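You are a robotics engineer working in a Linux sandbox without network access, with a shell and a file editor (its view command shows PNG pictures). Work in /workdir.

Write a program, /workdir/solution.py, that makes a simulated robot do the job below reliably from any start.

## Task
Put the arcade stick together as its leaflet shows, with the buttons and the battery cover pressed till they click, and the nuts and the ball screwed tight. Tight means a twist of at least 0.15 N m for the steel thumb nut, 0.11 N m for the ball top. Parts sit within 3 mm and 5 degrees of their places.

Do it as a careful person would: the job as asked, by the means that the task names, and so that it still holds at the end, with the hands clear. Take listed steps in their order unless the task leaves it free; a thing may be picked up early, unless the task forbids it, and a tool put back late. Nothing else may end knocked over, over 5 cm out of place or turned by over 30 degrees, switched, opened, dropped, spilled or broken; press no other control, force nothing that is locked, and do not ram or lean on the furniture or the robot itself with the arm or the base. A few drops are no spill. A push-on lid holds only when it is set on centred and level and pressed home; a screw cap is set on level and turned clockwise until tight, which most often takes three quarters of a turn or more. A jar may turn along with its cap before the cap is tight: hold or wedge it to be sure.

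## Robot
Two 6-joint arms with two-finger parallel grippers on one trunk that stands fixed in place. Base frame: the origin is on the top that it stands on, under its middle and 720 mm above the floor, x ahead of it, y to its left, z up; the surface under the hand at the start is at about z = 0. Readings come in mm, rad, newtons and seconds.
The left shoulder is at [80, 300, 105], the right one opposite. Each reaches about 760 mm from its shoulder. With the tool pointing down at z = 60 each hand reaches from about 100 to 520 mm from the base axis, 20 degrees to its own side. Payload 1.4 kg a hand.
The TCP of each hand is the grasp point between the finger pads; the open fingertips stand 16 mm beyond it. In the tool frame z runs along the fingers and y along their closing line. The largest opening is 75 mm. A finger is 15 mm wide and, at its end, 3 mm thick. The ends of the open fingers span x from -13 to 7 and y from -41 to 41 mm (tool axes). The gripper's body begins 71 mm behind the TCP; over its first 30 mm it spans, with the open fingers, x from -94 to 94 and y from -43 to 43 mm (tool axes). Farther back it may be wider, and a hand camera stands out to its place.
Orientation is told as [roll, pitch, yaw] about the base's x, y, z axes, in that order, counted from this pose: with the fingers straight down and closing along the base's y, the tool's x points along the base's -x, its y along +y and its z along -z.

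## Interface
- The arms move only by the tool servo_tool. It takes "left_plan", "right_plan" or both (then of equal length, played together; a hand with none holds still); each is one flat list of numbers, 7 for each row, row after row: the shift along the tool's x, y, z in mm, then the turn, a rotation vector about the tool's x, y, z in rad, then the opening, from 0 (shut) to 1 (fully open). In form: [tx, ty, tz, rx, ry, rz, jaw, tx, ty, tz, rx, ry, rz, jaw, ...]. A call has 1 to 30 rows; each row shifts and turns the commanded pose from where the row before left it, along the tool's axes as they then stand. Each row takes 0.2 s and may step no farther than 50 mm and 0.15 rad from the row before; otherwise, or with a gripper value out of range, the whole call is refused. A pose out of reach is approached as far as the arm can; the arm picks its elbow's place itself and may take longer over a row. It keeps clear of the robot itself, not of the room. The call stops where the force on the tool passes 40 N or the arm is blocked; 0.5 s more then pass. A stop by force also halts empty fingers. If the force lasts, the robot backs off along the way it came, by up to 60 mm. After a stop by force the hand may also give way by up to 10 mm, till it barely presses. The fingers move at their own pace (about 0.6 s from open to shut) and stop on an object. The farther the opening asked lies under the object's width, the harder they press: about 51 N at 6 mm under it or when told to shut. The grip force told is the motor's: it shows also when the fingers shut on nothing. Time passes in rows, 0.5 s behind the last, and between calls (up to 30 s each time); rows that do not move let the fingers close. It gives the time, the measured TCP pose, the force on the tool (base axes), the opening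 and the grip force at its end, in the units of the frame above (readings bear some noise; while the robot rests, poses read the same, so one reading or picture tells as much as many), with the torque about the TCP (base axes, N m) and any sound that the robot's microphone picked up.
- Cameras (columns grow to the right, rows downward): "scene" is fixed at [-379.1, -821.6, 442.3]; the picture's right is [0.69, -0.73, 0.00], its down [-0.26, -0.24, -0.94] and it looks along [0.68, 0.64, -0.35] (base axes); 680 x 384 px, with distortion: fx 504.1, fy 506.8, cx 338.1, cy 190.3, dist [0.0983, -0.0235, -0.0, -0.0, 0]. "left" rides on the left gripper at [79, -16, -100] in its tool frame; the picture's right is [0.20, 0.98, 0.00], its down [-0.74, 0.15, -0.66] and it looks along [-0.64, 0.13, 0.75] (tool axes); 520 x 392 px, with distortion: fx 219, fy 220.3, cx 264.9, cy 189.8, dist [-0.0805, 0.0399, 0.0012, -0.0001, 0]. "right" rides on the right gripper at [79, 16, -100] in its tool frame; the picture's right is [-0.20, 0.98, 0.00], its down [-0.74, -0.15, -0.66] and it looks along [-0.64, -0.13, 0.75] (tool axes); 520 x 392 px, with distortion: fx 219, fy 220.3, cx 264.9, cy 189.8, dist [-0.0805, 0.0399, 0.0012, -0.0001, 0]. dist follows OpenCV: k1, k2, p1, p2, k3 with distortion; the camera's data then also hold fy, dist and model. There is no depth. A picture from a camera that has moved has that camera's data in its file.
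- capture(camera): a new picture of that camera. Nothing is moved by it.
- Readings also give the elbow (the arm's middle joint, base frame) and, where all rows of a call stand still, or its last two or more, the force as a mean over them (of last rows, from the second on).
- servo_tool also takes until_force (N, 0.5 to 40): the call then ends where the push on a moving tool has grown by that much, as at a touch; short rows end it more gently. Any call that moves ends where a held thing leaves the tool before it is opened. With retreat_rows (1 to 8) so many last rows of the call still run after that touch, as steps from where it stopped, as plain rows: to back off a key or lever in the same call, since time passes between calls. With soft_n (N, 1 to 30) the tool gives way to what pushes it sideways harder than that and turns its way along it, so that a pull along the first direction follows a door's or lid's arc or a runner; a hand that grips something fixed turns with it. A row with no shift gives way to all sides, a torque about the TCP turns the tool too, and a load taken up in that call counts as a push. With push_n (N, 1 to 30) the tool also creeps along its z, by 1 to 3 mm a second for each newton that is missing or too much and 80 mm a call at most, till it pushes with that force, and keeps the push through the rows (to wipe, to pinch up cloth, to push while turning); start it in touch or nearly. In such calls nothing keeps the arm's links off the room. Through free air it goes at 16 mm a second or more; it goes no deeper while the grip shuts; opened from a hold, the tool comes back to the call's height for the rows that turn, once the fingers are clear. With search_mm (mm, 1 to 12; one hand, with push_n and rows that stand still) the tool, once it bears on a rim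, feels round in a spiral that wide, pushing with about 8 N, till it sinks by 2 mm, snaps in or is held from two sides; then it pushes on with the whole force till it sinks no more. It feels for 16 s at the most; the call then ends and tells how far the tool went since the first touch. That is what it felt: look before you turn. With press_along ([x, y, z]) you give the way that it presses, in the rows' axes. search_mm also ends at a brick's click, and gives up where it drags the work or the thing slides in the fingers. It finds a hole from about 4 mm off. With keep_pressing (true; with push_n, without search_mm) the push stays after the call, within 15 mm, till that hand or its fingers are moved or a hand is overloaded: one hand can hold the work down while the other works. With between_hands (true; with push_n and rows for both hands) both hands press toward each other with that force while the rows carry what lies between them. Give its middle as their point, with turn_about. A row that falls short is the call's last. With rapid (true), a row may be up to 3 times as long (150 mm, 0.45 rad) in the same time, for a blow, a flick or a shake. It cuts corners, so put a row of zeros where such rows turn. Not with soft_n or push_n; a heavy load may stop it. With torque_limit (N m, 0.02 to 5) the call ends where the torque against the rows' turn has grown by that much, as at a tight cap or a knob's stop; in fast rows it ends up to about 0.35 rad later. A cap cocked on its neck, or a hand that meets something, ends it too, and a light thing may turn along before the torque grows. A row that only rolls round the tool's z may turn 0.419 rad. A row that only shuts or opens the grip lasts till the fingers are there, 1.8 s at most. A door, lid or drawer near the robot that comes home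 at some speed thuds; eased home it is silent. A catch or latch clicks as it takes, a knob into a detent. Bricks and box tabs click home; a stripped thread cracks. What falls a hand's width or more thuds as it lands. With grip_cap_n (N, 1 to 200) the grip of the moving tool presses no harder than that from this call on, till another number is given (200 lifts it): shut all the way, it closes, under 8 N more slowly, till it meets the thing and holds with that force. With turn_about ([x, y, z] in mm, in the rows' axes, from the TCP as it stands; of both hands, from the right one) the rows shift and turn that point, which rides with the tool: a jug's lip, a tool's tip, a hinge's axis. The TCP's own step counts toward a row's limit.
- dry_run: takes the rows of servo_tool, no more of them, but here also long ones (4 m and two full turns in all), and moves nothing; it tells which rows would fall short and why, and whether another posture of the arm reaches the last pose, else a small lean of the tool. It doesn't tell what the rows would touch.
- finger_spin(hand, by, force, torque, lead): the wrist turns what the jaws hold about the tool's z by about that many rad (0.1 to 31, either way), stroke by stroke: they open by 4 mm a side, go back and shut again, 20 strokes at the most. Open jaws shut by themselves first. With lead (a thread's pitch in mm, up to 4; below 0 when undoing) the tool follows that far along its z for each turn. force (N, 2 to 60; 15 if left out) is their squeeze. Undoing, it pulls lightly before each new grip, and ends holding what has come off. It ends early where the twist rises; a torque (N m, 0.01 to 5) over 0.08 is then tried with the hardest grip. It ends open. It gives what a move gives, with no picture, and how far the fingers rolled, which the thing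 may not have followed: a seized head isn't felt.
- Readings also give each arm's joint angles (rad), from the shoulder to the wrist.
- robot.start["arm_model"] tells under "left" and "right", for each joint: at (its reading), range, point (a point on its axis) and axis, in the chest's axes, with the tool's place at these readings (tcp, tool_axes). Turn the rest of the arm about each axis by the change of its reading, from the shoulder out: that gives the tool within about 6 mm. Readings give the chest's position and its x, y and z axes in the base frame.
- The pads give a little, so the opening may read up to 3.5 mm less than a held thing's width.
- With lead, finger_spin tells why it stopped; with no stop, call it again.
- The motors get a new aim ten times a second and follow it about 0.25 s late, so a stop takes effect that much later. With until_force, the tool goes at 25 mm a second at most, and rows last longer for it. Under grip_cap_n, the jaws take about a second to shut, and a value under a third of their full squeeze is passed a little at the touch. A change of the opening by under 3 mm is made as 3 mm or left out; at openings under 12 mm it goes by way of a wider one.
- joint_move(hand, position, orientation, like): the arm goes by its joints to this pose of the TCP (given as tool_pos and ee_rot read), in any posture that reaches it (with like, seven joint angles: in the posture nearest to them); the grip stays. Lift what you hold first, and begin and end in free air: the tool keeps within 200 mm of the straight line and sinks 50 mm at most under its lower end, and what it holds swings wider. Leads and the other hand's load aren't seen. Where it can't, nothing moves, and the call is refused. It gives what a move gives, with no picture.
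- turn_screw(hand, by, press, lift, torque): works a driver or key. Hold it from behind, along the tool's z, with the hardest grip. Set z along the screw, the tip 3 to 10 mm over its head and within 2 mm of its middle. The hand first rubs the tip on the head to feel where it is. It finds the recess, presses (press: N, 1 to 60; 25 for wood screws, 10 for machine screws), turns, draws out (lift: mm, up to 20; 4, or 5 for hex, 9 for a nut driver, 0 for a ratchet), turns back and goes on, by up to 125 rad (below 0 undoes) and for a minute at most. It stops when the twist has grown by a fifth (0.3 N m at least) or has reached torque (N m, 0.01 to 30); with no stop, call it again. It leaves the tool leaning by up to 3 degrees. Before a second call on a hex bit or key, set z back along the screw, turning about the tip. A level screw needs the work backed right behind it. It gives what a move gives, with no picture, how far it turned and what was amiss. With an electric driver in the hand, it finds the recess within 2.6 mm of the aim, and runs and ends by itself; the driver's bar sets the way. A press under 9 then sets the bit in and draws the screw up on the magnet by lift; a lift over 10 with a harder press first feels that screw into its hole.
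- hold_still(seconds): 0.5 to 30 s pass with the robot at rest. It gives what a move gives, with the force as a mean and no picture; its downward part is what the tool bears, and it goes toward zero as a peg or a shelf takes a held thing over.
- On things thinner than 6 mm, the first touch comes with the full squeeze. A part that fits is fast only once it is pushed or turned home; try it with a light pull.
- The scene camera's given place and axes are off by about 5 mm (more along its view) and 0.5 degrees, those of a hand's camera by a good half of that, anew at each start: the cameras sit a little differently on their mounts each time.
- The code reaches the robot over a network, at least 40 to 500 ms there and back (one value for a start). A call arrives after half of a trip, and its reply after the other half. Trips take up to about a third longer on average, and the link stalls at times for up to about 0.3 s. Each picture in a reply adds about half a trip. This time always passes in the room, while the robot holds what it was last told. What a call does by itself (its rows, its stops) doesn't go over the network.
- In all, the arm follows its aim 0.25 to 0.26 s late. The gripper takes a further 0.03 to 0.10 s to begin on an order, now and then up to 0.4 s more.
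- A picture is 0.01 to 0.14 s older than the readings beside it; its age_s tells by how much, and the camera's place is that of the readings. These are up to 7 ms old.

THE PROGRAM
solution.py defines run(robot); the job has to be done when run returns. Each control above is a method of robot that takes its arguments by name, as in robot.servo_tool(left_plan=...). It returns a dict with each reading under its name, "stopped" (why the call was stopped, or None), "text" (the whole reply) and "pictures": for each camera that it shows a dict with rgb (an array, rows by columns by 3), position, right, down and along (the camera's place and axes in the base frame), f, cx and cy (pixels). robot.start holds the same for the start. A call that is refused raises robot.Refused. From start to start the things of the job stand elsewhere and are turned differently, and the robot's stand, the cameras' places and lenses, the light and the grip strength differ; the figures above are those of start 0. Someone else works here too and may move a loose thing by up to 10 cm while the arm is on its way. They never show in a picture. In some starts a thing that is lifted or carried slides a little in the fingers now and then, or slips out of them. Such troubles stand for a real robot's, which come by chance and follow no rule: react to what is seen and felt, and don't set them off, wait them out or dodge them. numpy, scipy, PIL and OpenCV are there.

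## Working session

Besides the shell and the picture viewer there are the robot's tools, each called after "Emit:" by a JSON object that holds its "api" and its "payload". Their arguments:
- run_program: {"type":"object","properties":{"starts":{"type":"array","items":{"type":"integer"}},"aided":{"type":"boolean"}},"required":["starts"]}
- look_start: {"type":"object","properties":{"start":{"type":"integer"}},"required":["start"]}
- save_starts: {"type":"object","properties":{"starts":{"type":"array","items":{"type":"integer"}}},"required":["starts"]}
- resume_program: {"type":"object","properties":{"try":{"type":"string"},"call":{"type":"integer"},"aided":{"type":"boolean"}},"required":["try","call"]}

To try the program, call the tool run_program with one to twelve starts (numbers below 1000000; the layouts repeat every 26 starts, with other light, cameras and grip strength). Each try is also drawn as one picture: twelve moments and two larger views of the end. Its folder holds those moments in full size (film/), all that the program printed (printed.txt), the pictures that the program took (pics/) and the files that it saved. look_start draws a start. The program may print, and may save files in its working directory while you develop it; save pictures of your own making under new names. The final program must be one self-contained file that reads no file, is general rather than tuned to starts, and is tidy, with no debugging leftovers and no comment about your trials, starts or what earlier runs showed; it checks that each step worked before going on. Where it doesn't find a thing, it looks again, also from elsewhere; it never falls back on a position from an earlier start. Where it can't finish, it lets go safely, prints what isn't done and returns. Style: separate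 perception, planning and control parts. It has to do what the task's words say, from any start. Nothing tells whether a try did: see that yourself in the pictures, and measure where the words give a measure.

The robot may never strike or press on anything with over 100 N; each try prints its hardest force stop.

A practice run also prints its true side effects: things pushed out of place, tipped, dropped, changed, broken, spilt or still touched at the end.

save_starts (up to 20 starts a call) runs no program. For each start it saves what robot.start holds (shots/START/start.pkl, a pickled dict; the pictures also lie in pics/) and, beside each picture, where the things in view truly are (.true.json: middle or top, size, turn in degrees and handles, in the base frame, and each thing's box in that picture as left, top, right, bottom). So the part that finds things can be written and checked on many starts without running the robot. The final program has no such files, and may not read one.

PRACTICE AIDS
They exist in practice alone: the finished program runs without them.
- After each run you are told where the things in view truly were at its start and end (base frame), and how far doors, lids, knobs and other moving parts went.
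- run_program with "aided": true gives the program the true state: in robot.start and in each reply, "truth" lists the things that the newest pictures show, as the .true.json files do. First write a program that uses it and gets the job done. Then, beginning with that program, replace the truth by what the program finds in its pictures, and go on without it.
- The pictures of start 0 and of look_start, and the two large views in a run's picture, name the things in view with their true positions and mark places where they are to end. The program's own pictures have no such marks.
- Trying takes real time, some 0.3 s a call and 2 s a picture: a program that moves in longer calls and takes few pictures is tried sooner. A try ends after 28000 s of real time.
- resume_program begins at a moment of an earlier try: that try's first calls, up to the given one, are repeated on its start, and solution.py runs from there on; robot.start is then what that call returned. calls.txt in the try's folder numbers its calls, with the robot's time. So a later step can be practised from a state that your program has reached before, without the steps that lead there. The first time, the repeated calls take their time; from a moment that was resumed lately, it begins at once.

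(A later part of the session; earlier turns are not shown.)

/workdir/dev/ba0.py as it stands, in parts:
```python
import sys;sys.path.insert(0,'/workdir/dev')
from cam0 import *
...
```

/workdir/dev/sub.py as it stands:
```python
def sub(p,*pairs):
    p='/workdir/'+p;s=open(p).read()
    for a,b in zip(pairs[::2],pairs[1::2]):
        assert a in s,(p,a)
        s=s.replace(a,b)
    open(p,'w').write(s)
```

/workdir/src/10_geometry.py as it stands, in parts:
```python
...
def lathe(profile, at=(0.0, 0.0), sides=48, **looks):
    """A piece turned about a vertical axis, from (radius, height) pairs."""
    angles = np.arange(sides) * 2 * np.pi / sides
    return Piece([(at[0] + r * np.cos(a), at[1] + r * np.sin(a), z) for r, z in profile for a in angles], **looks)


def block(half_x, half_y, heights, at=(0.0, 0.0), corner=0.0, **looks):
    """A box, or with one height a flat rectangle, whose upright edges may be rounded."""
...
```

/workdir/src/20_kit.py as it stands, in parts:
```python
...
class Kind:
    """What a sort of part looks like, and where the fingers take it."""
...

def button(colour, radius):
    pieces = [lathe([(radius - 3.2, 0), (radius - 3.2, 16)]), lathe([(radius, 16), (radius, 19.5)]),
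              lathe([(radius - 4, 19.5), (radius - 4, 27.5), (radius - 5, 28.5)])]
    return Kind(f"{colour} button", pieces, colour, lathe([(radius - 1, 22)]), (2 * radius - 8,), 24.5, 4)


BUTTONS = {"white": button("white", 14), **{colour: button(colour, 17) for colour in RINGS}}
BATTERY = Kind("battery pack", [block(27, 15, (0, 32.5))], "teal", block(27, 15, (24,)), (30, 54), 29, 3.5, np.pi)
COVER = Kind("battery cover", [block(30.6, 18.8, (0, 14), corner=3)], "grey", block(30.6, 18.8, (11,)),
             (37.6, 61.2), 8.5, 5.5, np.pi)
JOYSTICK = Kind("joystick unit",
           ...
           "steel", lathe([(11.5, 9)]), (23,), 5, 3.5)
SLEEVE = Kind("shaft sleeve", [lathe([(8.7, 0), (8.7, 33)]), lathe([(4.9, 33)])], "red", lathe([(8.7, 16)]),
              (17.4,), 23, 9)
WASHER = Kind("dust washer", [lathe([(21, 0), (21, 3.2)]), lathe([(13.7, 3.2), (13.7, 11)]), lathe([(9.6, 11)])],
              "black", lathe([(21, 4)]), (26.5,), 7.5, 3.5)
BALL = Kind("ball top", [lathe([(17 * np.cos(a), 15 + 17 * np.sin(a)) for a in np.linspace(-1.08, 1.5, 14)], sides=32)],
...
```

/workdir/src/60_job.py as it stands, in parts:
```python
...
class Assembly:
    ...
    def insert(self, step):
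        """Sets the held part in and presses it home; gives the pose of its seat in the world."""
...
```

```bash
cd /workdir; cat src/40_planner.py src/50_arm.py src/55_hand.py
```

```text
# ======================================================================== planning

TRAVEL_HEIGHT = 148.0
STRAIGHT_ELBOW = np.arctan2(FOREARM[1], FOREARM[0])
ARM_BASE = np.vstack([lathe([(40, z)], ARM_FOOT[:2], sides=24).points for z in range(10, 150, 15)])

# The sweep over the table: bearing from the arm's foot (degrees), distance, and the hand's roll (degrees).
SWEEP = ((-28, 170, -62), (-15, 300, -55), (-22, 330, 10), (-30, 230, 25), (10, 200, 0),
         (12, 325, 0), (40, 345, -20), (45, 320, 40), (58, 240, -35), (56, 225, 40))
# Views of the case: x and y from its middle, height, the hand's yaw and lean (degrees), and the opening.
CASE_VIEWS = ((-20, 90, 150, -40, 0, 75), (-50, -40, 165, 20, 0, 75), (-10, -110, 160, 70, 0, 0),
              (50, -10, 120, 100, 0, 40), (10, 0, 125, 0, 0, 0), (-30, -10, 130, 0, 25, 75),
              (-20, 10, 110, 20, 15, 0), (50, -10, 120, -70, 0, 75))


def bearing(point):
    return np.arctan2(point[1] - ARM_FOOT[1], point[0] - ARM_FOOT[0])


def hand_pose(point, yaw, lean=0.0):
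    """The tool at a point with the fingers down, leaned about their closing line toward the camera."""
    return upright(*point, yaw) @ turn(1, -lean) @ FINGERS_DOWN


def grasp_pose(kind, yaw, lean=0.0):
    """The tool in a part's frame. However it leans, its fingertips end at the same height."""
    depth = (kind.grip_depth - FINGER_SECTIONS[0][1] * np.sin(lean)) / np.cos(lean)
    return hand_pose((0, 0, kind.grip_height), yaw, lean) @ shift(z=depth - FINGER_TIP)


def shortfall(value, wanted, scale):
    return (max(0.0, wanted - value) / scale) ** 2


class Planner:
    """Chooses poses of the tool that the arm reaches with ease and that keep the hand off other things."""

    def __init__(self, scene):
        self.scene, self.calibration = scene, scene.calibration

    def strain(self, tool):
        """Grows toward the joints' limits and a straight elbow; infinite out of reach."""
        joints = self.calibration.joints(tool)
        room, bend = joint_room(joints), joints[2] - STRAIGHT_ELBOW
        return np.inf if room < 0.04 or bend < 0.25 else shortfall(room, 0.2, 0.1) + shortfall(bend, 0.9, 0.2)

    def obstacles(self, near, but=None):
        """Points on all that stands round a place."""
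        points = np.vstack([ARM_BASE, self.scene.clutter,
                            *(carry(pose, piece.lid) for piece, pose in self.scene.standing(but))])
        return points[np.linalg.norm(points[:, :2] - near[:2, 3], axis=1) < 240]

    @staticmethod
    def clearance(tool, opening, obstacles):
        """How near the hand comes to anything that stands higher than its fingertips."""
        points = obstacles[obstacles[:, 2] > carry(tool, [0, 0, FINGER_TIP])[2] - 1]
        pieces = hand_pieces(opening) + [(CAMERA_MOUNT, np.eye(4)), (WRIST, np.eye(4))]
        return min(piece.distance(carry(inverse(tool @ pose), points)).min(initial=np.inf) for piece, pose in pieces)

    def cost(self, tool, rise, opening, obstacles):
        """Of working at a pose, which the tool must reach straight down from so much higher."""
        strain = max(self.strain(tool), self.strain(shift(z=rise) @ tool))
        if strain == np.inf:
            return strain
        roll = wrap(yaw_of(tool @ FINGERS_DOWN) - bearing(tool[:3, 3]))
        return strain + 0.2 * roll ** 2 + shortfall(self.clearance(tool, opening, obstacles), 14, 3.5)

    def raised(self, tool, height):
        """The tool at another height, leaned back as far as the arm needs; near its foot it may stay lower."""
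        frame = upright(*tool[:3, 3], bearing(tool[:3, 3]))
        for lower in (0, 10, 20, 30, 40):
            for lean in np.arange(0, 50, 2) * DEG:
                pose = shift(z=height - lower - tool[2, 3]) @ frame @ turn(1, -lean) @ inverse(frame) @ tool
                if self.strain(pose) < np.inf:
                    return pose
        raise Trouble("a place is out of reach")

    def route(self, start, goal):
        """Straight up, across at a safe height, and straight down."""
        def column(tool):
            heights = np.arange(tool[2, 3] + 20, TRAVEL_HEIGHT - 10, 30)
            return [self.raised(tool, height) for height in (*heights, max(TRAVEL_HEIGHT, tool[2, 3]))]
        return column(start) + column(goal)[::-1] + [goal]

    def sweep(self):
        poses = [hand_pose((upright(*ARM_FOOT[:2], 0, swing * DEG) @ [distance, 0, 155, 1])[:3], (swing + roll) * DEG)
                 for swing, distance, roll in SWEEP]
        return [self.raised(pose, pose[2, 3]) for pose in poses]

    def case_views(self):
        middle = self.calibration.case()[:2, 3]
        return [(self.raised(hand_pose((*middle + (x, y), z), yaw * DEG, lean * DEG), z), opening)
                for x, y, z, yaw, lean, opening in CASE_VIEWS]

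    def placing(self, step, held):
        """The cost and the yaw of the best way to set a part in; held is its pose in the tool's frame."""
        case, kind = self.calibration.case(), step.kind
        obstacles = self.obstacles(case @ shift(*step.place))
        return min((self.cost(case @ upright(*step.place, step.seat, yaw) @ inverse(held),
                              step.entry - step.seat + 12, kind.width(held) + 10, obstacles), yaw)
                   for yaw in np.arange(0, 2 * np.pi - 0.01, kind.period or 15 * DEG))

    def grasp(self, thing, step):
        """The best pose of the tool in a part's frame, for taking it up and for setting it in."""
        kind, obstacles = thing.kind, self.obstacles(thing.pose, thing)
        options = []
        for lean in np.arange(-16, 41, 8) * DEG:
            for yaw in np.arange(0, 360, 90 if len(kind.grip_widths) > 1 else 15) * DEG:
                grasp = grasp_pose(kind, yaw, lean)
                cost = self.cost(thing.pose @ grasp, kind.rise + 10, kind.width(grasp) + 12, obstacles)
                options.append((cost + (lean / 0.3) ** 2 + 1.5 * (kind.width(grasp) > 50), grasp))
        best = np.inf, None
        for cost, grasp in sorted(options, key=lambda option: option[0])[:12]:
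            if cost < best[0]:
                best = min(best, (cost + self.placing(step, inverse(grasp))[0], grasp), key=lambda option: option[0])
        if best[1] is None:
            raise Trouble(f"the {kind.name} is out of reach")
        return best[1]

    def stroke(self, kind, seat):
        """The longest clockwise turn that the hand can make round a screwed part, as its poses on the way."""
        obstacles, runs = self.obstacles(seat), [[]]
        for roll in np.arange(126, -127, -7) * DEG:
            tool = shift(*seat[:3, 3]) @ grasp_pose(kind, bearing(seat[:3, 3]) + roll)
            if self.strain(tool) < 1.5 and self.clearance(tool, kind.width(tool) + 8, obstacles) > 4:
                runs[-1].append(tool)
            else:
                runs.append([])
        if max(map(len, runs)) < 8:
            raise Trouble(f"there is no room to turn the {kind.name}")
        return max(runs, key=len)


# ========================================================================= control

class Arm:
    """Moves the right arm by its joints, and makes up for their friction and softness."""
    DEAD_BAND = np.array([5, 10, 10, 9, 8, 6]) * 1e-3
    STIFFNESS = np.array([80, 80, 80, 10, 10, 10]) * 1e3
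    FULL_OPENING = 75.0

    def __init__(self, robot, calibration):
        self.robot, self.calibration = robot, calibration
        self.clicks = 0
        self._take(robot.start)
        self.aim, self.opening = self.joints.copy(), min(self.width, self.FULL_OPENING)
        self.bias, self.dead_band = np.zeros(6), self.DEAD_BAND.copy()

    def _take(self, reply):
        self.reply = reply
        self.joints, self.width = read_joints(reply), reply["right_width"]
        self.force, self.twist = np.array(reply["right_contact_force"], float), reply["right_wrist_torque"][2]
        self.clicks += "snap" in reply["text"]

    @property
    def stance(self):
        return Stance(self.joints, np.clip((self.aim - self.bias - self.joints) / self.dead_band, -1, 1), self.width)

    @property
    def tool(self):
        return self.calibration.tool(self.joints, self.stance.drive)

    def send(self, aims, opening=None, **options):
        """Plays one row for each aim; tells why it was stopped, if it was."""
        self.opening = self.opening if opening is None else float(np.clip(opening, 0, self.FULL_OPENING))
        for first in range(0, len(aims), 30):
            part = np.array(aims[first:first + 30])
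            poses = tool_at(np.vstack([self.aim, part]))
            rows = np.c_[step_of(inverse(poses[:-1]) @ poses[1:]), np.full(len(part), self.opening / self.FULL_OPENING)]
            self._take(self.robot.servo_tool(right_plan=rows.round(6).ravel().tolist(), **options))
            self.aim = part[-1]
            if self.reply["stopped"]:
                self.aim, self.bias = self.joints.copy(), np.zeros(6)
                return self.reply["stopped"]
        return None

    @staticmethod
    def _between(start, end, pace):
        """Rows along a straight line of the joints, no more than the pace apart."""
        poses = tool_at(np.linspace(start, end, 9))
        steps = step_of(inverse(poses[:-1]) @ poses[1:])
        size = 8 * max(np.linalg.norm(steps[:, :3], axis=1).max() / pace,
                       np.linalg.norm(steps[:, 3:], axis=1).max() / 0.14)
        return list(np.linspace(start, end, int(size) + 2)[1:])

    def _wind_up(self, joints, push):
        """How far the aim must lie beyond the joints for the tool to push down with a force."""
        return -push * jacobian(lambda q: tool_at(q)[2, 3], joints) / self.STIFFNESS

    def move(self, waypoints, opening=None, pace=40.0, push=0.0, touching=False, **options):
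        """Goes through joint readings, and at the last of them pushes down with a force."""
        wanted, aims = self.joints, [self.aim]
        for goal in waypoints:
            start, way = wanted, np.clip((goal - wanted) / 0.003, -1, 1)
            for wanted in self._between(start, goal, pace):
                aims += self._between(aims[-1], wanted + self.bias + way * self.dead_band, 45.0)
        if push:
            aims += self._between(aims[-1], aims[-1] + self._wind_up(wanted, push), 8.0)
        before = self.joints
        stopped = self.send(aims[1:], opening, **options)
        if not (stopped or touching or push):
            lag, moved = self.aim - self.joints, (self.joints - before) * way > 0.003
            surprise = moved * (lag - way * self.dead_band - self.bias)
            self.dead_band = np.clip(self.dead_band + 0.08 * surprise * way, 0.002, 0.04)
            self.bias = np.clip(self.bias + 0.45 * surprise, lag - 1.2 * self.dead_band, lag + 1.2 * self.dead_band)
        return stopped

    def grip(self, opening, **options):
        return self.send([self.aim], opening, **options)

    def capture(self):
        reply = self.robot.capture(camera="right")
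        return Picture(reply["pictures"]["right"])


class Hand:
    """Takes the tool through poses of the world, and feels what it meets."""
    SQUEEZE = 40.0

    def __init__(self, arm, planner):
        self.arm, self.planner, self.held = arm, planner, None

    def shoot(self):
        return Shot(self.arm.capture(), self.arm.stance, self.held)

    def go(self, poses, **options):
        """Tells whether the move was ended by the torque limit."""
        joints = [self.arm.calibration.joints(pose) for pose in poses]
        if min(map(joint_room, joints)) < 0:
            raise Trouble("a place is out of reach")
        return self._check(self.arm.move(joints, **options))

    def _check(self, stopped):
        if stopped and "left the tool" in stopped:
            self.held = None
            raise Trouble("the part slipped out of the fingers")
        if stopped and "torque" not in stopped:
            raise Trouble(f"the arm was stopped ({stopped})")
        return bool(stopped)

    def travel(self, goal, **options):
        self.go(self.planner.route(self.arm.tool, goal), **options)

    def glide(self, goal, pace=12.0, **options):
        """Goes along a straight line."""
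        start = self.arm.tool
        step = step_of(inverse(start) @ goal)
        parts = int(max(np.linalg.norm(step[:3]) / 12, np.linalg.norm(step[3:]) / 0.12)) + 1
        self.go([start @ nudge(step * (i + 1) / parts) for i in range(parts)], pace=pace, **options)

    def rise(self, by, **options):
        self.go([self.planner.raised(self.arm.tool, self.arm.tool[2, 3] + by * share) for share in (0.3, 0.6, 1.0)],
                pace=12.0, **options)

    def miss(self, goal):
        """How far the fingertips are beside and above where they should be."""
        x, y, z = carry(self.arm.tool, [0, 0, FINGER_TIP]) - carry(goal, [0, 0, FINGER_TIP])
        return np.hypot(x, y), z

    def settle(self, goal, beside, above, tries=4, **options):
        """Goes to a pose, and again till the fingertips are that near to it."""
        self.glide(goal, 8.0, **options)
        for _ in range(tries):
            if (np.abs(self.miss(goal)) < (beside, above)).all():
                break
            self.glide(goal, 3.0)

    def shut(self, width, squeeze=SQUEEZE):
        """Tells whether the fingers met something of about that width."""
        self.arm.grip(0, grip_cap_n=squeeze)
        return -3.5 < self.arm.width - width < 1.5

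    def let_go(self, margin=10.0):
        """Takes the load off the part and opens."""
        self.held = None
        self.arm.move([self.arm.joints], touching=True)
        self.arm.grip(self.arm.width + margin)

    def feel_in(self, inside):
        """Lowers the held part to just under a pose, sliding it round if it is held up; tells whether it got there."""
        probe = shift(z=-4.5) @ inside
        self.glide(probe, 4.0, touching=True)
        for radius in (1.5, 2.5, 3.5):
            if self.miss(inside)[1] < 0:
                break
            for half in (0, np.pi):
                if self.miss(inside)[1] > 0:
                    angles = half + np.linspace(0, np.pi, 7)
                    self.go([shift(radius * np.cos(a), radius * np.sin(a)) @ probe for a in angles], touching=True)
        return self.miss(inside)[1] < 0

    def press(self, force):
        self._check(self.arm.move([self.arm.joints], push=force))

    def turn_till_tight(self, kind, stroke, twist):
        """Screws a part down stroke by stroke, and then in small steps till it takes a twist (N m)."""
        drag, stiff = [], False
        for _ in range(32):
            self.go([shift(z=1) @ pose for pose in self._way_back(stroke)])
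            self.settle(stroke[0], 1.5, 1.2, 2)
            if not self.shut(kind.width(stroke[0]), 200.0 if stiff else 25.0):
                raise Trouble(f"the {kind.name} is not on its thread")
            if stiff:
                for pose in stroke[1:7]:
                    self.go([pose], touching=True)
                    if self.arm.twist - np.median(drag or [0.1]) > twist:
                        return self.let_go(8.0)
                stiff = False
            else:
                stiff = self.go([shift(z=-1) @ pose for pose in stroke[1:]], touching=True, torque_limit=0.12)
                drag += [] if stiff else [self.arm.twist]
            self.let_go(8.0)
        raise Trouble(f"the {kind.name} does not get tight")

    def _way_back(self, stroke):
        nearest = np.argmax([np.trace(pose[:3, :3].T @ self.arm.tool[:3, :3]) for pose in stroke])
        return stroke[nearest::-1]
```

```bash
cd /workdir; cat src/60_job.py dev/dbg.py dev/sm.py dev/rp.py dev/lib.py dev/sub.py
```

```text
# ========================================================================= the job

class Assembly:
    """Works through the leaflet, and checks each step before the next."""

    def __init__(self, robot):
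        start = robot.start
        self.calibration = Calibration(inverse(read_tool(start)) @ read_camera(start["pictures"]["right"]))
        self.scene = Scene(self.calibration)
        self.planner = Planner(self.scene)
        self.arm = Arm(robot, self.calibration)
        self.hand = Hand(self.arm, self.planner)
        self.todo = list(LEAFLET)

    def work(self):
        self.survey()
        while self.todo:
            self.mount(self.todo[0])
            self.todo.pop(0)

    # ------------------------------------------------------------------ looking

    def look_from(self, pose, opening=None):
        self.hand.go([pose], opening=opening)
        return self.hand.shoot()

    def take_stock(self, shots):
        self.scene.take_stock(shots, [step.kind for step in self.todo])

    def survey(self):
        """Finds the case, calibrates the hand on it, and finds the parts and the clutter round them."""
        self.hand.go([self.planner.raised(self.arm.tool, 180), self.planner.raised(hand_pose((280, -350, 0), 0), 180)])
        shots = [self.look_from(pose, 0) for pose in self.planner.sweep()]
        for shot in [shot for shot in shots if self.scene.see_case(shot) is None]:
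            self.scene.see_case(shot)
        if not self.calibration.knows_case:
            raise Trouble("the case is not in sight")
        for pose, opening in self.planner.case_views():
            shots.append(self.look_from(pose, opening))
            self.scene.see_fingers(shots[-1])
            self.scene.see_case(shots[-1])
        self.take_stock(shots)
        self.scene.map_clutter(shots)

    def locate(self, kind):
        """A loose part of this kind; if none is known, the table is searched."""
        poses, shots = self.planner.sweep(), []
        while not any(thing.kind is kind for thing in self.scene.loose):
            if not poses:
                raise Trouble(f"no {kind.name} stands on the table")
            pose = poses.pop(np.argmin([apart(pose, self.arm.tool) for pose in poses]))
            self.hand.travel(pose, opening=0)
            shots.append(self.hand.shoot())
            self.scene.see_case(shots[-1])
            self.take_stock(shots[-3:])
        return next(thing for thing in self.scene.loose if thing.kind is kind)

    def stays(self, thing):
        """Looks at a part again, and tells whether it is still where it was."""
        was = thing.pose
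        self.take_stock([self.hand.shoot()])
        return thing in self.scene.loose and apart(thing.pose, was) < 6

    def sight_slot(self, step):
        """A step's place on the case's top, and the held part, as they are seen from here."""
        shot = self.hand.shoot()
        case = self.scene.see_case(shot)
        if case is None:
            raise Trouble("the case is not where it was")
        self.hand.held = self.scene.see_held(shot)
        slot = case @ shift(*step.place)
        joystick = next((thing for thing in self.scene.mounted if thing.kind is JOYSTICK), None)
        if joystick and step.place == WELL:
            slot = case @ shift(*self.scene.see_mounted(shot, case, joystick, 1.0).pose[:2, 3])
        return upright(*slot[:3, 3], yaw_of(slot))

    # ------------------------------------------------------------------ the steps

    def mount(self, step):
        self.pick(step)
        seat = self.insert(step)
        if step.twist:
            self.screw(step, seat)
        else:
            self.hand.let_go()
        self.hand.rise(step.kind.rise + 12)
        self.scene.mounted.append(Thing(step.kind, upright(*step.place, step.seat)))

    def pick(self, step):
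        kind, hand = step.kind, self.hand
        for _ in range(8):
            thing = self.locate(kind)
            grasp = self.planner.grasp(thing, step)
            hand.travel(self.planner.raised(thing.pose @ grasp, TRAVEL_HEIGHT), opening=kind.width(grasp) + 22)
            if not self.stays(thing):
                continue
            grasp = self.planner.grasp(thing, step)
            width = kind.width(grasp)
            hand.travel(shift(z=kind.rise + 10) @ thing.pose @ grasp, opening=width + 22)
            if not self.stays(thing):
                continue
            hand.settle(shift(z=kind.rise + 3) @ thing.pose @ grasp, 1.8, 2.5, opening=width + 11)
            hand.settle(thing.pose @ grasp, 1.5, 0.9, 3)
            if hand.miss(thing.pose @ grasp)[1] < 3 and hand.shut(width):
                hand.held = self.scene.see_grasped(hand.shoot(), thing)
                self.scene.loose.remove(thing)
                hand.rise(15)
                return
            self.arm.grip(width + 16)
            hand.rise(kind.rise + 10)
        raise Trouble(f"the {kind.name} could not be picked up")

    def insert(self, step):
        """Sets the held part in and presses it home; gives the pose of its seat in the world."""
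        hand = self.hand
        yaw = self.planner.placing(step, hand.held.pose)[1]
        slot = self.calibration.case() @ shift(*step.place)

        def tool(height):
            return slot @ upright(0, 0, height, yaw) @ inverse(hand.held.pose)
        hand.travel(self.planner.raised(tool(step.entry), max(TRAVEL_HEIGHT, tool(step.entry + 20)[2, 3])))
        slot = self.sight_slot(step)
        hand.travel(tool(step.entry + 10))
        for _ in range(4):
            slot = self.sight_slot(step)
            hand.settle(tool(step.entry + 4), 0.8, 2.0)
            clicks = self.arm.clicks
            if hand.feel_in(tool(step.inside)):
                break
            hand.glide(tool(step.entry + 10))
        else:
            raise Trouble(f"the {step.kind.name} does not go in")
        if step.twist:
            return slot @ shift(z=step.seat)
        slot = shift(*(self.arm.tool @ hand.held.pose)[:2, 3] - slot[:2, 3]) @ slot
        hand.glide(tool(step.seat), 6.0, touching=True)
        for force in (10, 16, 22, 28) if step.clicks else (5, 10):
            hand.press(force)
            if self.arm.clicks > clicks if step.clicks else hand.miss(tool(step.seat))[1] < 2:
                return slot @ shift(z=step.seat)
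        raise Trouble(f"the {step.kind.name} does not go home")

    def screw(self, step, seat):
        self.hand.press(4)
        self.hand.let_go(8.0)
        stroke = self.planner.stroke(step.kind, seat)
        self.hand.turn_till_tight(step.kind, stroke, step.twist)

    def retire(self):
        self.hand.travel(self.planner.raised(hand_pose((250, -380, 0), 0), 170))


def run(robot):
    assembly = Assembly(robot)
    try:
        assembly.work()
        print("The arcade stick is put together.")
    except (Trouble, robot.Refused) as trouble:
        print(f"Stopped: {trouble}. Not done: {', '.join(step.kind.name for step in assembly.todo)}.")
    assembly.retire()
"""debug wrapper: logs, checkpoints, resume"""
import lib,time,io,traceback
from lib import *
F=[None];N=[0];SH=[];TRUTH=[None];A=[None]
def log(*a):
    if F[0] is None: F[0]=open('debug.txt','a')
    print(*a,file=F[0],flush=True)
lib.log=log
class Rob:
    def __init__(s,r): s.r=r;s.start=r.start;s.Refused=r.Refused
    def __getattr__(s,n):
        f=getattr(s.r,n)
        def g(**k):
            x=f(**k);N[0]+=1
            if n=='capture': TRUTH[0]=x.get('truth')
            return x
        return g
import re
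def notes(r): return [l for l in r['text'].split('\n') if l and not re.match(r'(left_|right_|chest|clock|truth|right joints allow|left joints allow)',l)]
D=[0]
def wrap_(cls,name,after=None,before=None):
    f=getattr(cls,name)
    def g(s,*a,**k):
        if before: before(s,*a,**k)
        r=f(s,*a,**k)
        if after: after(s,r,*a,**k)
        return r
    setattr(cls,name,g)
def fmt(P): return f"{P[:3,3].round(1)} yaw {yaw_of(P)/DEG:.1f} tilt {tilt_of(P)/DEG:.1f}"
def fmth(P): return f"{P[:3,3].round(2)} axis {(P[:3,2]/DEG).round(1)[:2]}"
def a_send(s,r,aims,opening=None,**k):
    T=s.tool;x=''
    j=A[0]
    if j and j.hand.held and j.todo and j.calibration.knows_case:
        d=inverse(j.calibration.case()@shift(*j.todo[0].place))@T@j.hand.held.pose
        if np.hypot(*d[:2,3])<15: x=f' part {d[:3,3].round(1)}'
    log(f"    #{N[0]} t{s.reply['clock']:.0f} n{len(aims)} tcp {T[:3,3].round(1)} y{yaw_of(T@FINGERS_DOWN)/DEG:.0f} F {s.force} Mz {s.twist} w {s.width} g {s.reply['right_grasp_force']}{x}",k or '',notes(s.reply) or '')
wrap_(Arm,'send',a_send)
def a_shoot(s,r):
    SH.append(dict(n=N[0],stance=r.stance.__dict__,held=r.held and (r.held.kind.name,r.held.pose),values=s.arm.calibration.values.copy(),truth=TRUTH[0],step=len(LEAFLET)-len(A[0].todo)))
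    log(f'  shot #{N[0]}')
wrap_(Hand,'shoot',a_shoot)
wrap_(Hand,'settle',lambda s,r,goal,*a,**k:log('  settled %.1f %.1f'%s.miss(goal)))
wrap_(Hand,'feel_in',lambda s,r,*a,**k:log('  feel_in',r))
wrap_(Scene,'see_case',lambda s,r,sh:log('  case',None if r is None else (step_of(inverse(s.calibration.case())@r)/[1,1,1,DEG,DEG,DEG]).round(2),'places',(len(s.calibration.values)-24)//3))
wrap_(Scene,'see_grasped',lambda s,r,sh,t:log('  grasped',fmth(r.pose),'%.2f'%r.score))
wrap_(Scene,'see_held',lambda s,r,sh:log('  held','same' if r is sh.held else 'SLID '+fmth(r.pose)+' %.2f'%r.score))
wrap_(Scene,'see_mounted',lambda s,r,*a:log('  mounted',r.kind.name,fmt(r.pose),'%.2f'%r.score))
OLD={}
def b_stock(s,*a): OLD.clear();OLD.update({t:t.pose for t in s.loose})
def a_stock(s,r,*a):
    k=A[0].todo[0].kind
    log('  stock',len(s.loose),'/',len(A[0].todo),*[f'NEW {t.kind.name} {t.pose[:2,3].round()} {t.score:.2f};' for t in s.loose if t not in OLD],*[f'LOST {t.kind.name};' for t in OLD if t not in s.loose],*[f'{t.kind.name} d {(t.pose-OLD[t])[:2,3].round(1)};' for t in s.loose if t in OLD and (t.kind is k or apart(t.pose,OLD[t])>3)])
wrap_(Scene,'take_stock',a_stock,b_stock)
def a_grasp(s,r,t,st):
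    T=t.pose@r;log('  grasp at',t.pose[:2,3].round(),'roll %.0f lean %.0f clear %.0f strain %.1f'%(wrap(yaw_of(T@FINGERS_DOWN)-bearing(T[:3,3]))/DEG,tilt_of(T@FINGERS_DOWN)/DEG,s.clearance(T,t.kind.width(r)+12,s.obstacles(t.pose,t)),s.strain(T)))
wrap_(Planner,'grasp',a_grasp)
wrap_(Planner,'stroke',lambda s,r,*a:log('  stroke',len(r)))
STATIC={}
def _reg():
    for i,st in enumerate(LEAFLET): STATIC[f's{i}']=st;STATIC[f'k{i}']=st.kind
_reg();BYID={id(v):k for k,v in STATIC.items()}
class Pk(pickle.Pickler):
    def persistent_id(s,o): return 'robot' if isinstance(o,Rob) else BYID.get(id(o))
def load_ck(path,robot=None):
    class Up(pickle.Unpickler):
        def persistent_load(s,p): return robot if p=='robot' else STATIC[p]
    return Up(open(path,'rb')).load()
def checkpoint(j,name):
    r=j.arm.reply;j.arm.reply={k:v for k,v in r.items() if k!='pictures'}
    Pk(open(f'ck_{name}.pkl','wb')).dump((j,N[0]));log(f'CHECKPOINT ck_{name} call {N[0]}')
def truth_line(j):
    T=TRUTH[0] or [];c=[t for t in T if 'case' in t['name']]
    if c:
        C=upright(*c[0]['centre'][:2],46,c[0]['yaw']*DEG)
        return [(t['name'],carry(inverse(C),t['centre'])[:2].round(1),t['foot_top_z'][0]-46,t['tilt']) for t in T if t['foot_top_z'][0]>5]
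def b_mount(s,st):
    i=LEAFLET.index(st);log(f"=== {i} {st.kind.name} t {s.arm.reply['clock']}");checkpoint(s,i);save()
wrap_(Assembly,'mount',None,b_mount)
wrap_(Assembly,'screw',None,lambda s,st,*a:checkpoint(s,f'{LEAFLET.index(st)}s'))
_init=Trouble.__init__
def t_init(s,*a): _init(s,*a);log('  TROUBLE',*a)
Trouble.__init__=t_init
def save(): pickle.dump(SH,open('shots.pkl','wb'))
def go(robot,ck=None,prep=None):
    rob=Rob(robot);init=Assembly.__init__
    def ini(s,r):
        A[0]=s
        if ck:
            j,N[0]=load_ck(ck,rob);s.__dict__=j.__dict__;s.survey=lambda:None
            if prep: prep(s)
        else: init(s,r)
    Assembly.__init__=ini
    if ck:
        gs=lambda s:{k:v for k,v in s.__dict__.items() if k!='survey'};Assembly.__getstate__=gs
    try: lib.run(rob)
    except BaseException: log(traceback.format_exc());raise
    finally: save();print('clock',A[0].arm.reply['clock'],'calls',N[0])
import sys,re,glob
verbose='-v' in sys.argv
for run in [a for a in sys.argv[1:] if a[0]!='-']:
  for d in sorted(glob.glob(f'/workdir/runs/{run}*'),key=lambda d:int(d.split('start')[1])):
    T=open(d+'/debug.txt').read();parts=re.split(r'^=== ',T,flags=re.M)
    print(d.split('/')[-1],'end t',re.findall(r' t(\d+) n',T)[-1],'survey',re.findall(r'stock (\d+ / \d+)',parts[0])[-1:], *re.findall(r'TROUBLE.*',parts[0]))
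    for p in parts[1:]:
        L=p.split('\n');o=L[0].split(' t ')[0][:16].ljust(16);flag=False
        g=re.findall(r'grasp at (\[.*?\]) roll (\S+) lean (\S+) clear (\S+)',p)
        if g: o+=' r%s l%s c%s'%g[-1][1:]
        if len(g)>2: o+=f' PLANS{len(g)}';flag=True
        m=re.findall(r'grasped (\[.*?\]) axis .*?\] (\S+)',p);o+=''.join(' g'+x[1] for x in m)
        for i,l in enumerate(L):
            if 'feel_in' in l:
                k=i-1
                while k>0 and L[k].startswith('    #'): k-=1
                o+=' set(%s) in%s%d'%(L[k].split('settled ')[-1],'' if 'True' in l else 'FAIL',i-k-1);flag|=i-k-1>1
                pp=re.search(r'part (\[.*?\])',L[i-1]);o+=' '+(re.sub(r'\s+',' ',pp[1]) if pp else '')
        s=[l for l in L if 'snap' in l]
        if s: o+=' snap F%s z%s'%(re.search(r'F \[.*?(\S+)\s*\]',s[0])[1],(re.search(r'part \[.*?(\S+)\s*\]',s[0]) or [0,'?'])[1])
        n=p.count('torque_limit')
        if n: o+=f" strokes {n} stops {p.count('torque grew')} Mz {max(map(float,re.findall(r'Mz (\S+)',p)))}"
        for key in ('SLID','NEW','LOST','TROUBLE','short','heard: [^s]','case None','left the tool','passed its limit'):
            x=re.findall(key+r'.{0,38}',p)
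            if x: o+=f' |{len(x)}x {x[0]}';flag=True
        pl=re.findall(r'places (\d+)',p)
        if len(set(pl))>1: o+=' CASEMOVED';flag=True
        if flag or verbose: print('  ',o)
"""replay helpers"""
from dbg import *
import dbg
dbg.F[0]=open('/dev/null','w')
KN={st.kind.name:st.kind for st in LEAFLET}
def rd(run): return glob.glob(f'/workdir/runs/{run}')[0]
def shots(run): return pickle.load(open(rd(run)+'/shots.pkl','rb'))
def pic(run,n):
    N=[s['n'] for s in shots(run)];P=sorted((f[:-4] for f in glob.glob(f'{rd(run)}/pics/*_right.png')),key=lambda f:int(os.path.basename(f).split('_')[0]))
    f=P[len(P)-len(N)+N.index(n)];d=json.load(open(f+'.json'));d['rgb']=cv2.imread(f+'.png')[:,:,::-1].copy();return Picture(d)
def get(run,n,prev=True):
    S=shots(run);i=[s['n'] for s in S].index(n);s=S[i]
    j,_=load_ck(f"{rd(run)}/ck_{s['step']}.pkl");dbg.A[0]=j
    if len(s['values'])==len(j.calibration.values): j.calibration.values=s['values']
    return j,Shot(pic(run,n),Stance(**s['stance']),s['held'] and Thing(KN[s['held'][0]],s['held'][1],.85)),s
def draw(sh,items,scale=2,box=(0,0,520,392)): return overlay(sh.picture,items,box,scale)
import glob,pickle,json,sys,os
for _f in sorted(glob.glob('/workdir/src/*.py')):
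    exec(compile(open(_f).read(),_f,'exec'),globals())
from mont import mont
np.set_printoptions(precision=2,suppress=True,linewidth=200)
def overlay(pic,items,box=None,scale=4,gamma=.7):
    """items: list of (pixels,colour)"""
    allp=np.vstack([i[0] for i in items]) if items else None
    if box is None:
        c=(allp.min(0)+allp.max(0))/2;h=max(np.ptp(allp,axis=0).max()/2+8,10);box=(c[0]-h,c[1]-h,c[0]+h,c[1]+h);scale=scale*75/(2*h)
    W=int((box[2]-box[0])*scale);H=int((box[3]-box[1])*scale)
    M=np.array([[scale,0,-box[0]*scale],[0,scale,-box[1]*scale]],float)
    im=cv2.warpAffine((255*(pic.rgb[:,:,::-1]/255.)**gamma).astype(np.uint8),M,(W,H),flags=cv2.INTER_CUBIC)
    for p,col in items:
        for u in p@M[:,:2].T+M[:,2]: cv2.circle(im,(int(u[0]*16),int(u[1]*16)),16,col,-1,cv2.LINE_AA,4)
    return im
def truth_of(st):
    T={}
    for c in ('scene','left','right'):
        for t in json.load(open(f'/workdir/shots/{st%26}/pics/000_{c}.true.json'))['things']: T[(t['name'],tuple(t['centre']))]=t
    return list(T.values())
def sub(p,*pairs):
    p='/workdir/'+p;s=open(p).read()
    for a,b in zip(pairs[::2],pairs[1::2]):
        assert a in s,(p,a)
        s=s.replace(a,b)
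    open(p,'w').write(s)
```

View /workdir/start0/pics/000_scene.png

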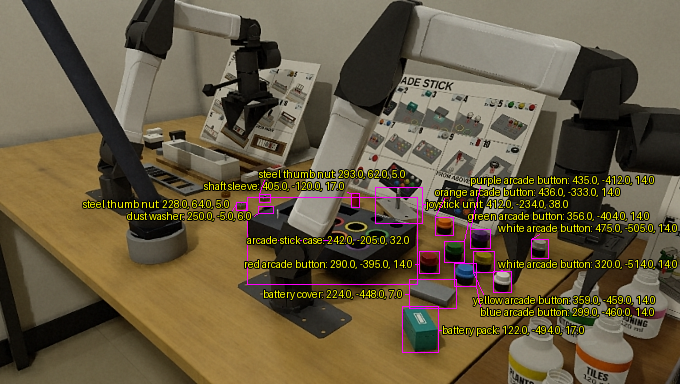

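```bash
cd /workdir; ls runs | tr '\n' ' '; ls runs/027_start0 | head -50 | tr '\n' ' '; cat dev/t14.py dev/t11.py dev/sv.py dev/guard.py; python dev/sm.py -v 027
```

```text
003_start7 004_start7 005_start7 006_start7 007_start0 007_start13 007_start7 007_start8 008_start7 009_start7 009_start8 010_start7 011_start7 012_start13 012_start3 012_start8 013_start3 013_start8 014_start3 015_start3 016_start3 017_start3 018_start3 019_start3 020_start3 021_start3 022_start3 023_start3 024_start3 025_start3 026_start1 026_start10 026_start12 026_start13 026_start14 026_start17 026_start2 026_start20 026_start23 026_start24 026_start25 026_start6 027_start0 027_start1 027_start13 028_start1 029_start1 calls.txt ck_0.pkl ck_1.pkl ck_10.pkl ck_11.pkl ck_11s.pkl ck_12.pkl ck_12s.pkl ck_13.pkl ck_14.pkl ck_15.pkl ck_15s.pkl ck_2.pkl ck_3.pkl ck_4.pkl ck_5.pkl ck_6.pkl ck_7.pkl ck_8.pkl ck_9.pkl debug.txt film film.png pics printed.txt shots.pkl solution.py from sv import *
import time,re
for s in map(int,sys.argv[1:]):
    L,cal,truth=load(s);sc=Scene(cal);shots=[Shot(Picture(l['data']),Stance(**l['stance'])) for l in L]
    sc.take_stock(shots,[st.kind for st in LEAFLET]);sc.map_clutter(shots);pl=Planner(sc);out=[];t0=time.time()
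    pl.sweep();pl.case_views()
    for st in LEAFLET:
        t=next(t for t in sc.loose if t.kind is st.kind);r=pl.grasp(t,st);T=t.pose@r
        c,yaw=pl.placing(st,inverse(r));U=cal.case()@upright(*st.place,st.seat,yaw)@r
        pl.route(T,U)
        o='%s r%.0f roll%.0f lean%.0f cl%.0f st%.1f | pl%.1f roll%.0f'%(st.kind.name[:9],np.hypot(*(T[:2,3]-ARM_FOOT[:2])),wrap(yaw_of(T@FINGERS_DOWN)-bearing(T[:3,3]))/DEG,tilt_of(T@FINGERS_DOWN)/DEG,min(99,pl.clearance(T,t.kind.width(r)+12,pl.obstacles(t.pose,t))),pl.strain(T),c,wrap(yaw_of(U@FINGERS_DOWN)-bearing(U[:3,3]))/DEG)
        if st.twist: o+=' stroke %d'%(7*len(pl.stroke(st.kind,cal.case()@shift(*st.place,st.seat)))-7)
        out.append(o);sc.loose.remove(t);sc.mounted.append(Thing(st.kind,upright(*st.place,st.seat)))
    print(s,'%.1fs'%(time.time()-t0));print('\n'.join(o for o in out if int(re.search(r'cl(-?\d+)',o)[1])<9 or float(re.search(r'st(\S+) \|',o)[1])>1.5))
from sv import *
import time
ALL=[BUTTONS[c] for c in ('white','white',*RINGS)]+[BATTERY,COVER,JOYSTICK,NUT,NUT,SLEEVE,WASHER,BALL]
ims=[]
for s in map(int,sys.argv[1:]):
    L,cal0,truth=load(s);t0=time.time()
    cal=Calibration(L[0]['seat']);sc=Scene(cal);shots=[Shot(Picture(l['data']),Stance(**l['stance'])) for l in L]
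    todo=shots[:10];log=''
    for rnd in range(2):
        left=[]
        for sh in todo:
            r=sc.see_case(sh);log+='.' if r is None else 'x'
            if r is None: left.append(sh)
        todo=left;log+=' '
    for sh in shots[10:]:
        sc.see_fingers(sh);r=sc.see_case(sh);log+='.' if r is None else 'x'
    t1=time.time();V=[sc.view(sh) for sh in shots];sc.take_stock(shots,ALL);t2=time.time();sc.map_clutter(shots)
    M=cal.case()@inverse(cal0.case());out=[]
    for t in sc.loose:
        d=min([apart(M@P,t.pose) for k,P in truth if k is t.kind]+[999])
        out.append(f"{t.kind.name[:3]}{t.score:.2f}"+('' if d<4 else f'!!{d:.0f}@{t.pose[:2,3].round()}'))
    print(s,log,'places',(len(cal.values)-24)//3,len(sc.loose),'t %.0f %.0f %.0f'%(t1-t0,t2-t1,time.time()-t2),' '.join(out))
    sh,_=paint_share(V,'wood',0.);im=cv2.resize(np.dstack([sh*120]*3).astype(np.uint8),None,fx=1.5,fy=1.5)
    P=lambda p:(int((p[1]+680)/2),int(p[0]/2))
    for p in sc.clutter[np.argsort(sc.clutter[:,2])]: cv2.circle(im,P(p),1,(255-int(p[2]),0,int(p[2])),-1)
    for t in sc.loose: cv2.polylines(im,[np.array([P(q) for q in carry(t.pose,t.kind.face.points)[cv2.convexHull(t.kind.face.points[:,:2].astype(np.float32),returnPoints=False).ravel()]])],True,(0,255,0))
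    ims.append(im[::-1,::-1].copy())
mont(ims,3,f'tmp/m{sys.argv[1]}.png',sys.argv[1:])
"""survey datasets"""
from hx import *
STARTS=(1,2,6,10,12,13,17,20,23,24,25)
KINDS={**{f'{c} arcade button':k for c,k in BUTTONS.items()},'battery pack':BATTERY,'battery cover':COVER,'joystick unit':JOYSTICK,'steel thumb nut':NUT,'shaft sleeve':SLEEVE,'dust washer':WASHER,'ball top':BALL}
class FakeArm: pass
def load(s,run='026'):
    L=pickle.load(open(f'/workdir/runs/{run}_start{s}/log2.pkl','rb'));f=f'/workdir/tmp/sv_{run}_{s}.pkl'
    h=H.__new__(H);h.arm=FakeArm();h.cal=Calibration(L[0]['seat'])
    if os.path.exists(f): h.cal.__dict__=pickle.load(open(f,'rb'))
    else:
        for k in [4]+list(range(10,18))+[3,5,6,7,8,9,2]:
            l=L[k];h.pic=Picture(l['data']);h.arm.stance=Stance(**l['stance']);h.arm.width=h.arm.stance.width;h.see_case();h.see_fingers()
        pickle.dump(h.cal.__dict__,open(f,'wb'))
    T={(t['name'],tuple(t['centre'])):t for t in truth_of(s)}
    for l in L:
        for t in l['truth']: T[(t['name'],tuple(t['centre']))]=t
    c=[t for t in T.values() if 'case' in t['name']][0]
    M=h.cal.case()@inverse(upright(*c['centre'][:2],46,c['yaw']*DEG))
    truth=[(KINDS[t['name']],M@upright(*t['centre'][:2],0,t['yaw']*DEG)) for t in T.values() if t['name'] in KINDS]
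    return L,h.cal,truth
from lib import *
import re
def data():
    D=[]
    for run,r0,n0 in (('028',200,3),('029',220,4)):
        for b,op,z,lean,roll,t in pickle.load(open(f'/workdir/runs/{run}_start1/dry.pkl','rb')):
            m=re.search(r'\(row (\d+): (.*?); short by (\S+) mm',t)
            if m and 'body' in m[2] and int(m[1])>n0:
                r=r0-10*(int(m[1])-n0)+float(m[3]);D.append((b,op if run=='029' else 1,z,lean,roll,r))
    return np.array(D)
D=data()
if __name__=='__main__':
    A={tuple(d[[0,2,3,4]]):d[5] for d in D if d[1]==1};d=np.array([A[tuple(x[[0,2,3,4]])]-x[5] for x in D if x[1]<1 and tuple(x[[0,2,3,4]]) in A]);print(len(D),'open-narrow',np.percentile(d,[0,10,50,75,90,100]))
    D=D[D[:,1]==1]
    T=np.array([hand_pose((r*np.cos(b*DEG),r*np.sin(b*DEG),z),(b+roll)*DEG,lean*DEG) for b,op,z,lean,roll,r in D])
    def hand_pts(p):
        Y,x0,x1,z0,z1,cx,cy,cz,ch,fy=p
        L=np.linspace(0,1,9)[:,None]
        def edges(lo,hi):
            c=np.array([[x,y,z] for x in (lo[0],hi[0]) for y in (lo[1],hi[1]) for z in (lo[2],hi[2])])
            return np.vstack([c[i]*(1-L)+c[j]*L for i in range(8) for j in range(i) if (i^j) in (1,2,4)])
        fin=np.vstack([np.array([x,s*(fy+y),z])*(1-L)+np.array([x2,s*(fy+y2),z2])*L for s in(-1,1) for (x,y,z),(x2,y2,z2) in [((6,2.4,13),(8,6.4,-16)),((8,6.4,-16),(8,21,-52)),((-6,2,13),(-28,3,-16)),((-28,3,-16),(-61,18,-52))]])
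        return np.vstack([edges((x0,-Y,z0),(x1,Y,z1)),edges((cx-ch,cy-ch,cz-ch),(cx+ch,cy+ch,cz+ch)),fin])
    def sdbox(P,c,h):
        q=np.abs(P-c)-h;return np.linalg.norm(np.maximum(q,0),axis=-1)+np.minimum(q.max(-1),0)
    def res(p,full=False):
        P=np.einsum('nij,mj->nmi',T[:,:3,:3],hand_pts(p[:10]))+T[:,None,:3,3]
        hx,hy,h,R,H,ox,mg,sx=p[10:]
        d1=sdbox(P,[ox,0,0],[hx,hy,h]).min(1)
        sw=np.array([joints_for(shift(60,-300)@t)[0] for t in T]);u=np.stack([np.cos(sw),np.sin(sw)],-1)
        Q=np.stack([(P[...,:2]*u[:,None]).sum(-1),P[...,1]*u[:,None,0]-P[...,0]*u[:,None,1],P[...,2]],-1)
        d2=sdbox(Q,[sx,0,0],[R,35,H]).min(1)
        if full: return d1,d2
        return np.minimum(d1,d2)-mg
    p0=np.array([70,-80,0,-100,-70,85,16,-105,15,37.5,45,100,57,35,135,0,8,15.]);S=np.array([10,15,15,15,10,8,3,8,5,10,10,10,10,10,15,5,5,10.])
    f=least_squares(lambda p:np.r_[res(p)/2,(p-p0)/S],p0,loss='soft_l1',diff_step=1e-3,x_scale=S,max_nfev=40)
    print(f.x);r=res(f.x);print(np.percentile(r,[0,2,10,50,90,98,100]))
    d1,d2=res(f.x,True)
    for i in np.argsort(-np.abs(r))[:25]: print(D[i],'%.1f  %.0f %.0f'%(r[i],d1[i],d2[i]))
027_start0 end t 1154 survey ['16 / 16']
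   0 battery pack   r-51 l0 c50 g0.92 set(0.5 -0.3) in1 [ -1.4 -0.3 -11. ] |1x SLID [-2.91 -0.41 42.  ] axis [ 3.6 -0.3] 
   1 battery cover  r-37 l0 c28 g0.87 set(1.3 -0.3) in1 [-0.1 -1.4 0.4] snap F20.1 z-2.5
   2 white button   r-5 l0 c30 g0.78 set(1.2 -0.2) in1 [-0.7 -0.3 -9. ] snap F14.9 z-17.8
   3 white button   r-108 l0 c18 g0.71 set(0.8 -0.6) in1 [ 0.5 -0.5 -11.3] snap F15.1 z-17.4
   4 green button   r5 l0 c14 PLANS4 g0.63 set(0.6 -0.8) in1 [ -0.5 -0.1 -10.3] snap F13.8 z-16.5
   5 yellow button  r-1 l0 c29 g0.75 set(0.6 -0.3) in1 [ -0.4 -0.6 -10.8] snap F15.7 z-17.6
   6 red button     r-7 l0 c21 g0.65 set(1.2 -0.4) in1 [-0.1 -0.5 -9.3] snap F14. z-17.
   7 purple button  r-28 l0 c22 g0.63 set(1.0 -0.6) in1 [ 0.3 -0.7 -10.7] snap F14.9 z-16.7
   8 orange button  r-70 l0 c24 g0.59 set(0.7 -0.1) in1 [ 0.2 -0.2 -9.6] snap F13.5 z-16.5
   9 blue button    r5 l0 c59 g0.75 set(0.7 0.1) in1 [-0.4 -0.7 -9.9] snap F13.1 z-17.1
   10 joystick unit r-38 l0 c16 g0.88 set(0.6 0.4) in1 [ -0.6 -0.5 -13.6]
   11 thumb nut     r2 l8 c23 g0.89 set(1.2 -0.2) in1 [ 0.1 -0.2 12.2] strokes 18 stops 1 Mz 0.54
   12 thumb nut     r-6 l0 c23 g0.90 set(0.7 0.5) in1 [ 0. 1. 13.9] strokes 11 stops 2 Mz 0.52 |1x SLID [-2.12 -0.45 18.35] axis [0.2 0.2] 0.
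   13 shaft sleeve  r17 l0 c15 g0.72 set(0.7 0.0) in1 [-1.6 0.1 35.7]
   14 dust washer   r2 l0 c20 g0.69 set(0.6 0.7) inFAIL7 [ 0. 0.5 40. ] set(0.4 0.3) in1 [-1. -1.1 30.5]
   15 ball top      r-7 l8 c20 g0.85 set(0.6 -0.4) in1 [-0. -1.1 47.4] strokes 5 stops 1 Mz 0.6
027_start1 end t 242 survey ['16 / 16']
   0 battery pack   r85 l0 c17 PLANS10 |1x NEW blue button [ 203. -407.] 0.84; LOST  |1x LOST blue button; battery pack d [0. 0.];  |1x TROUBLE the arm was stopped (stopped in row 1 |20x short by 4.0 mm and 0.0 rad)"] |2x passed its limit at 44 N (the readings are from after 
027_start13 end t 386 survey ['16 / 16']
   0 battery pack   r-71 l0 c26 g0.95 set(1.6 -0.9) in1 [-0.5 -0.7 -8.9]
   1 battery cover  r54 l0 c13 g0.71 set(0.7 -0.2) inFAIL7 [-0.6 -0.1 8.5] set(0.6 -0.4) in1 [1.2 0.2 0.9] snap F22. z-2.3
   2 white button   r-2 l0 c42 g0.77 set(0.1 0.5) in1 [ 0.1 -0.2 -9.1] snap F16.8 z-17.4
   3 white button   r-2 l0 c24 g0.74 set(0.4 -0.4) in1 [ 0.7 -0.4 -9.1] snap F17. z-17.2
   4 green button   r51 l8 c15 g0.47 set(0.4 0.2) in1 [ 0. -1.3 -10.4] snap F17.2 z-15.8
   5 yellow button  r2 l0 c17 g0.59 set(0.6 0.1) in1 [-0.4 0.3 -8.6] snap F14. z-16.2
   6 red button     r-6 l0 c20 PLANS4 g0.57 set(0.9 -0.1) in1 [ -1.1 -0.7 -11.2] snap F14.9 z-16.7 |1x NEW red button [ 335. -342.] 0.89; |1x LOST red button; |1x case None places 1
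   7 purple button  r-1 l8 c23 g0.44 set(0.6 -0.1) in1 [-1. -1.3 -8.4] snap F13.9 z-15.6
   8 orange button  r-56 l0 c25 g0.57 set(0.5 0.2) in1 [-0.1 -0.3 -8.8] snap F14.2 z-15.9
   9 blue button    r-7 l0 c24 g0.56 set(0.7 0.2) in1 [-0.5 -0.6 -9. ] snap F14.5 z-16.2
   10 joystick unit r-3 l16 c20 g0.85 |1x TROUBLE the case is not where it was |1x case None places 1
```

```bash
cd /workdir/dev && cat > /tmp/e1.py <<'EOF'
import sys;sys.path.insert(0,'/workdir/dev')
from sub import sub
sub('src/20_kit.py',
'''def button(colour, radius):
    pieces = [lathe([(radius - 3.2, 0), (radius - 3.2, 16)]), lathe([(radius, 16), (radius, 19.5)]),
              lathe([(radius - 4, 19.5), (radius - 4, 27.5), (radius - 5, 28.5)])]
    return Kind(f"{colour} button", pieces, colour, lathe([(radius - 1, 22)]), (2 * radius - 8,), 24.5, 4)
''','''def button(colour, radius):
    pieces = [lathe([(radius - 3.2, 0), (radius - 3.2, 16)], outlined=False), lathe([(radius, 16), (radius, 19)]),
              lathe([(radius - 4, 19), (radius - 4, 27), (radius - 5, 28)], blends=True)]
    return Kind(f"{colour} button", pieces, colour, lathe([(radius - 1, 22)]), (2 * radius - 8,), 25.5, 3.5)
''',
'[block(27, 15, (0, 32.5))]','[block(27, 15, (0, 32))]',
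'''[block(30.6, 18.8, (0, 14), corner=3)], "grey", block(30.6, 18.8, (11,)),
             (37.6, 61.2)''','''[block(30.7, 19, (0, 14), corner=3)], "grey", block(30.7, 19, (11,)),
             (38, 61.4)''',
'[lathe([(8.7, 0), (8.7, 33)]), lathe([(4.9, 33)])]','[lathe([(8.7, 0), (8.7, 32.6)]), lathe([(5.1, 32.6)])]',
'''[lathe([(21, 0), (21, 3.2)]), lathe([(13.7, 3.2), (13.7, 11)]), lathe([(9.6, 11)])],
              "black", lathe([(21, 4)]), (26.5,), 7.5, 3.5)''','''[lathe([(20.7, 0), (20.7, 3)]), lathe([(13.5, 3), (13.5, 10.8)], blends=True),
                              lathe([(9.6, 10.8)])], "black", lathe([(21, 4)]), (26.5,), 8.2, 3)''')
EOF
python /tmp/e1.py; cd /workdir; export OMP_NUM_THREADS=1; (PYTHONPATH=dev python dev/t11.py 1 2 6 10 12 13 > tmp/a.txt 2>&1 &  PYTHONPATH=dev python dev/t11.py 17 20 23 24 25 > tmp/b.txt 2>&1; wait); cat tmp/a.txt tmp/b.txt
```

```text
Traceback (most recent call last):
  File "/workdir/dev/t11.py", line 1, in <module>
    from sv import *
  File "/workdir/dev/sv.py", line 2, in <module>
    from hx import *
  File "/workdir/dev/hx.py", line 2, in <module>
    from lib import *
  File "/workdir/dev/lib.py", line 3, in <module>
    exec(compile(open(_f).read(),_f,'exec'),globals())
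    ~~~~^^^^^^^^^^^^^^^^^^^^^^^^^^^^^^^^^^^^^^^^^^^^^^
  File "/workdir/src/00_head.py", line 10, in <module>
    import cv2
ModuleNotFoundError: No module named 'cv2'
Traceback (most recent call last):
  File "/workdir/dev/t11.py", line 1, in <module>
    from sv import *
  File "/workdir/dev/sv.py", line 2, in <module>
    from hx import *
  File "/workdir/dev/hx.py", line 2, in <module>
    from lib import *
  File "/workdir/dev/lib.py", line 3, in <module>
    exec(compile(open(_f).read(),_f,'exec'),globals())
    ~~~~^^^^^^^^^^^^^^^^^^^^^^^^^^^^^^^^^^^^^^^^^^^^^^
  File "/workdir/src/00_head.py", line 10, in <module>
    import cv2
ModuleNotFoundError: No module named 'cv2'
```

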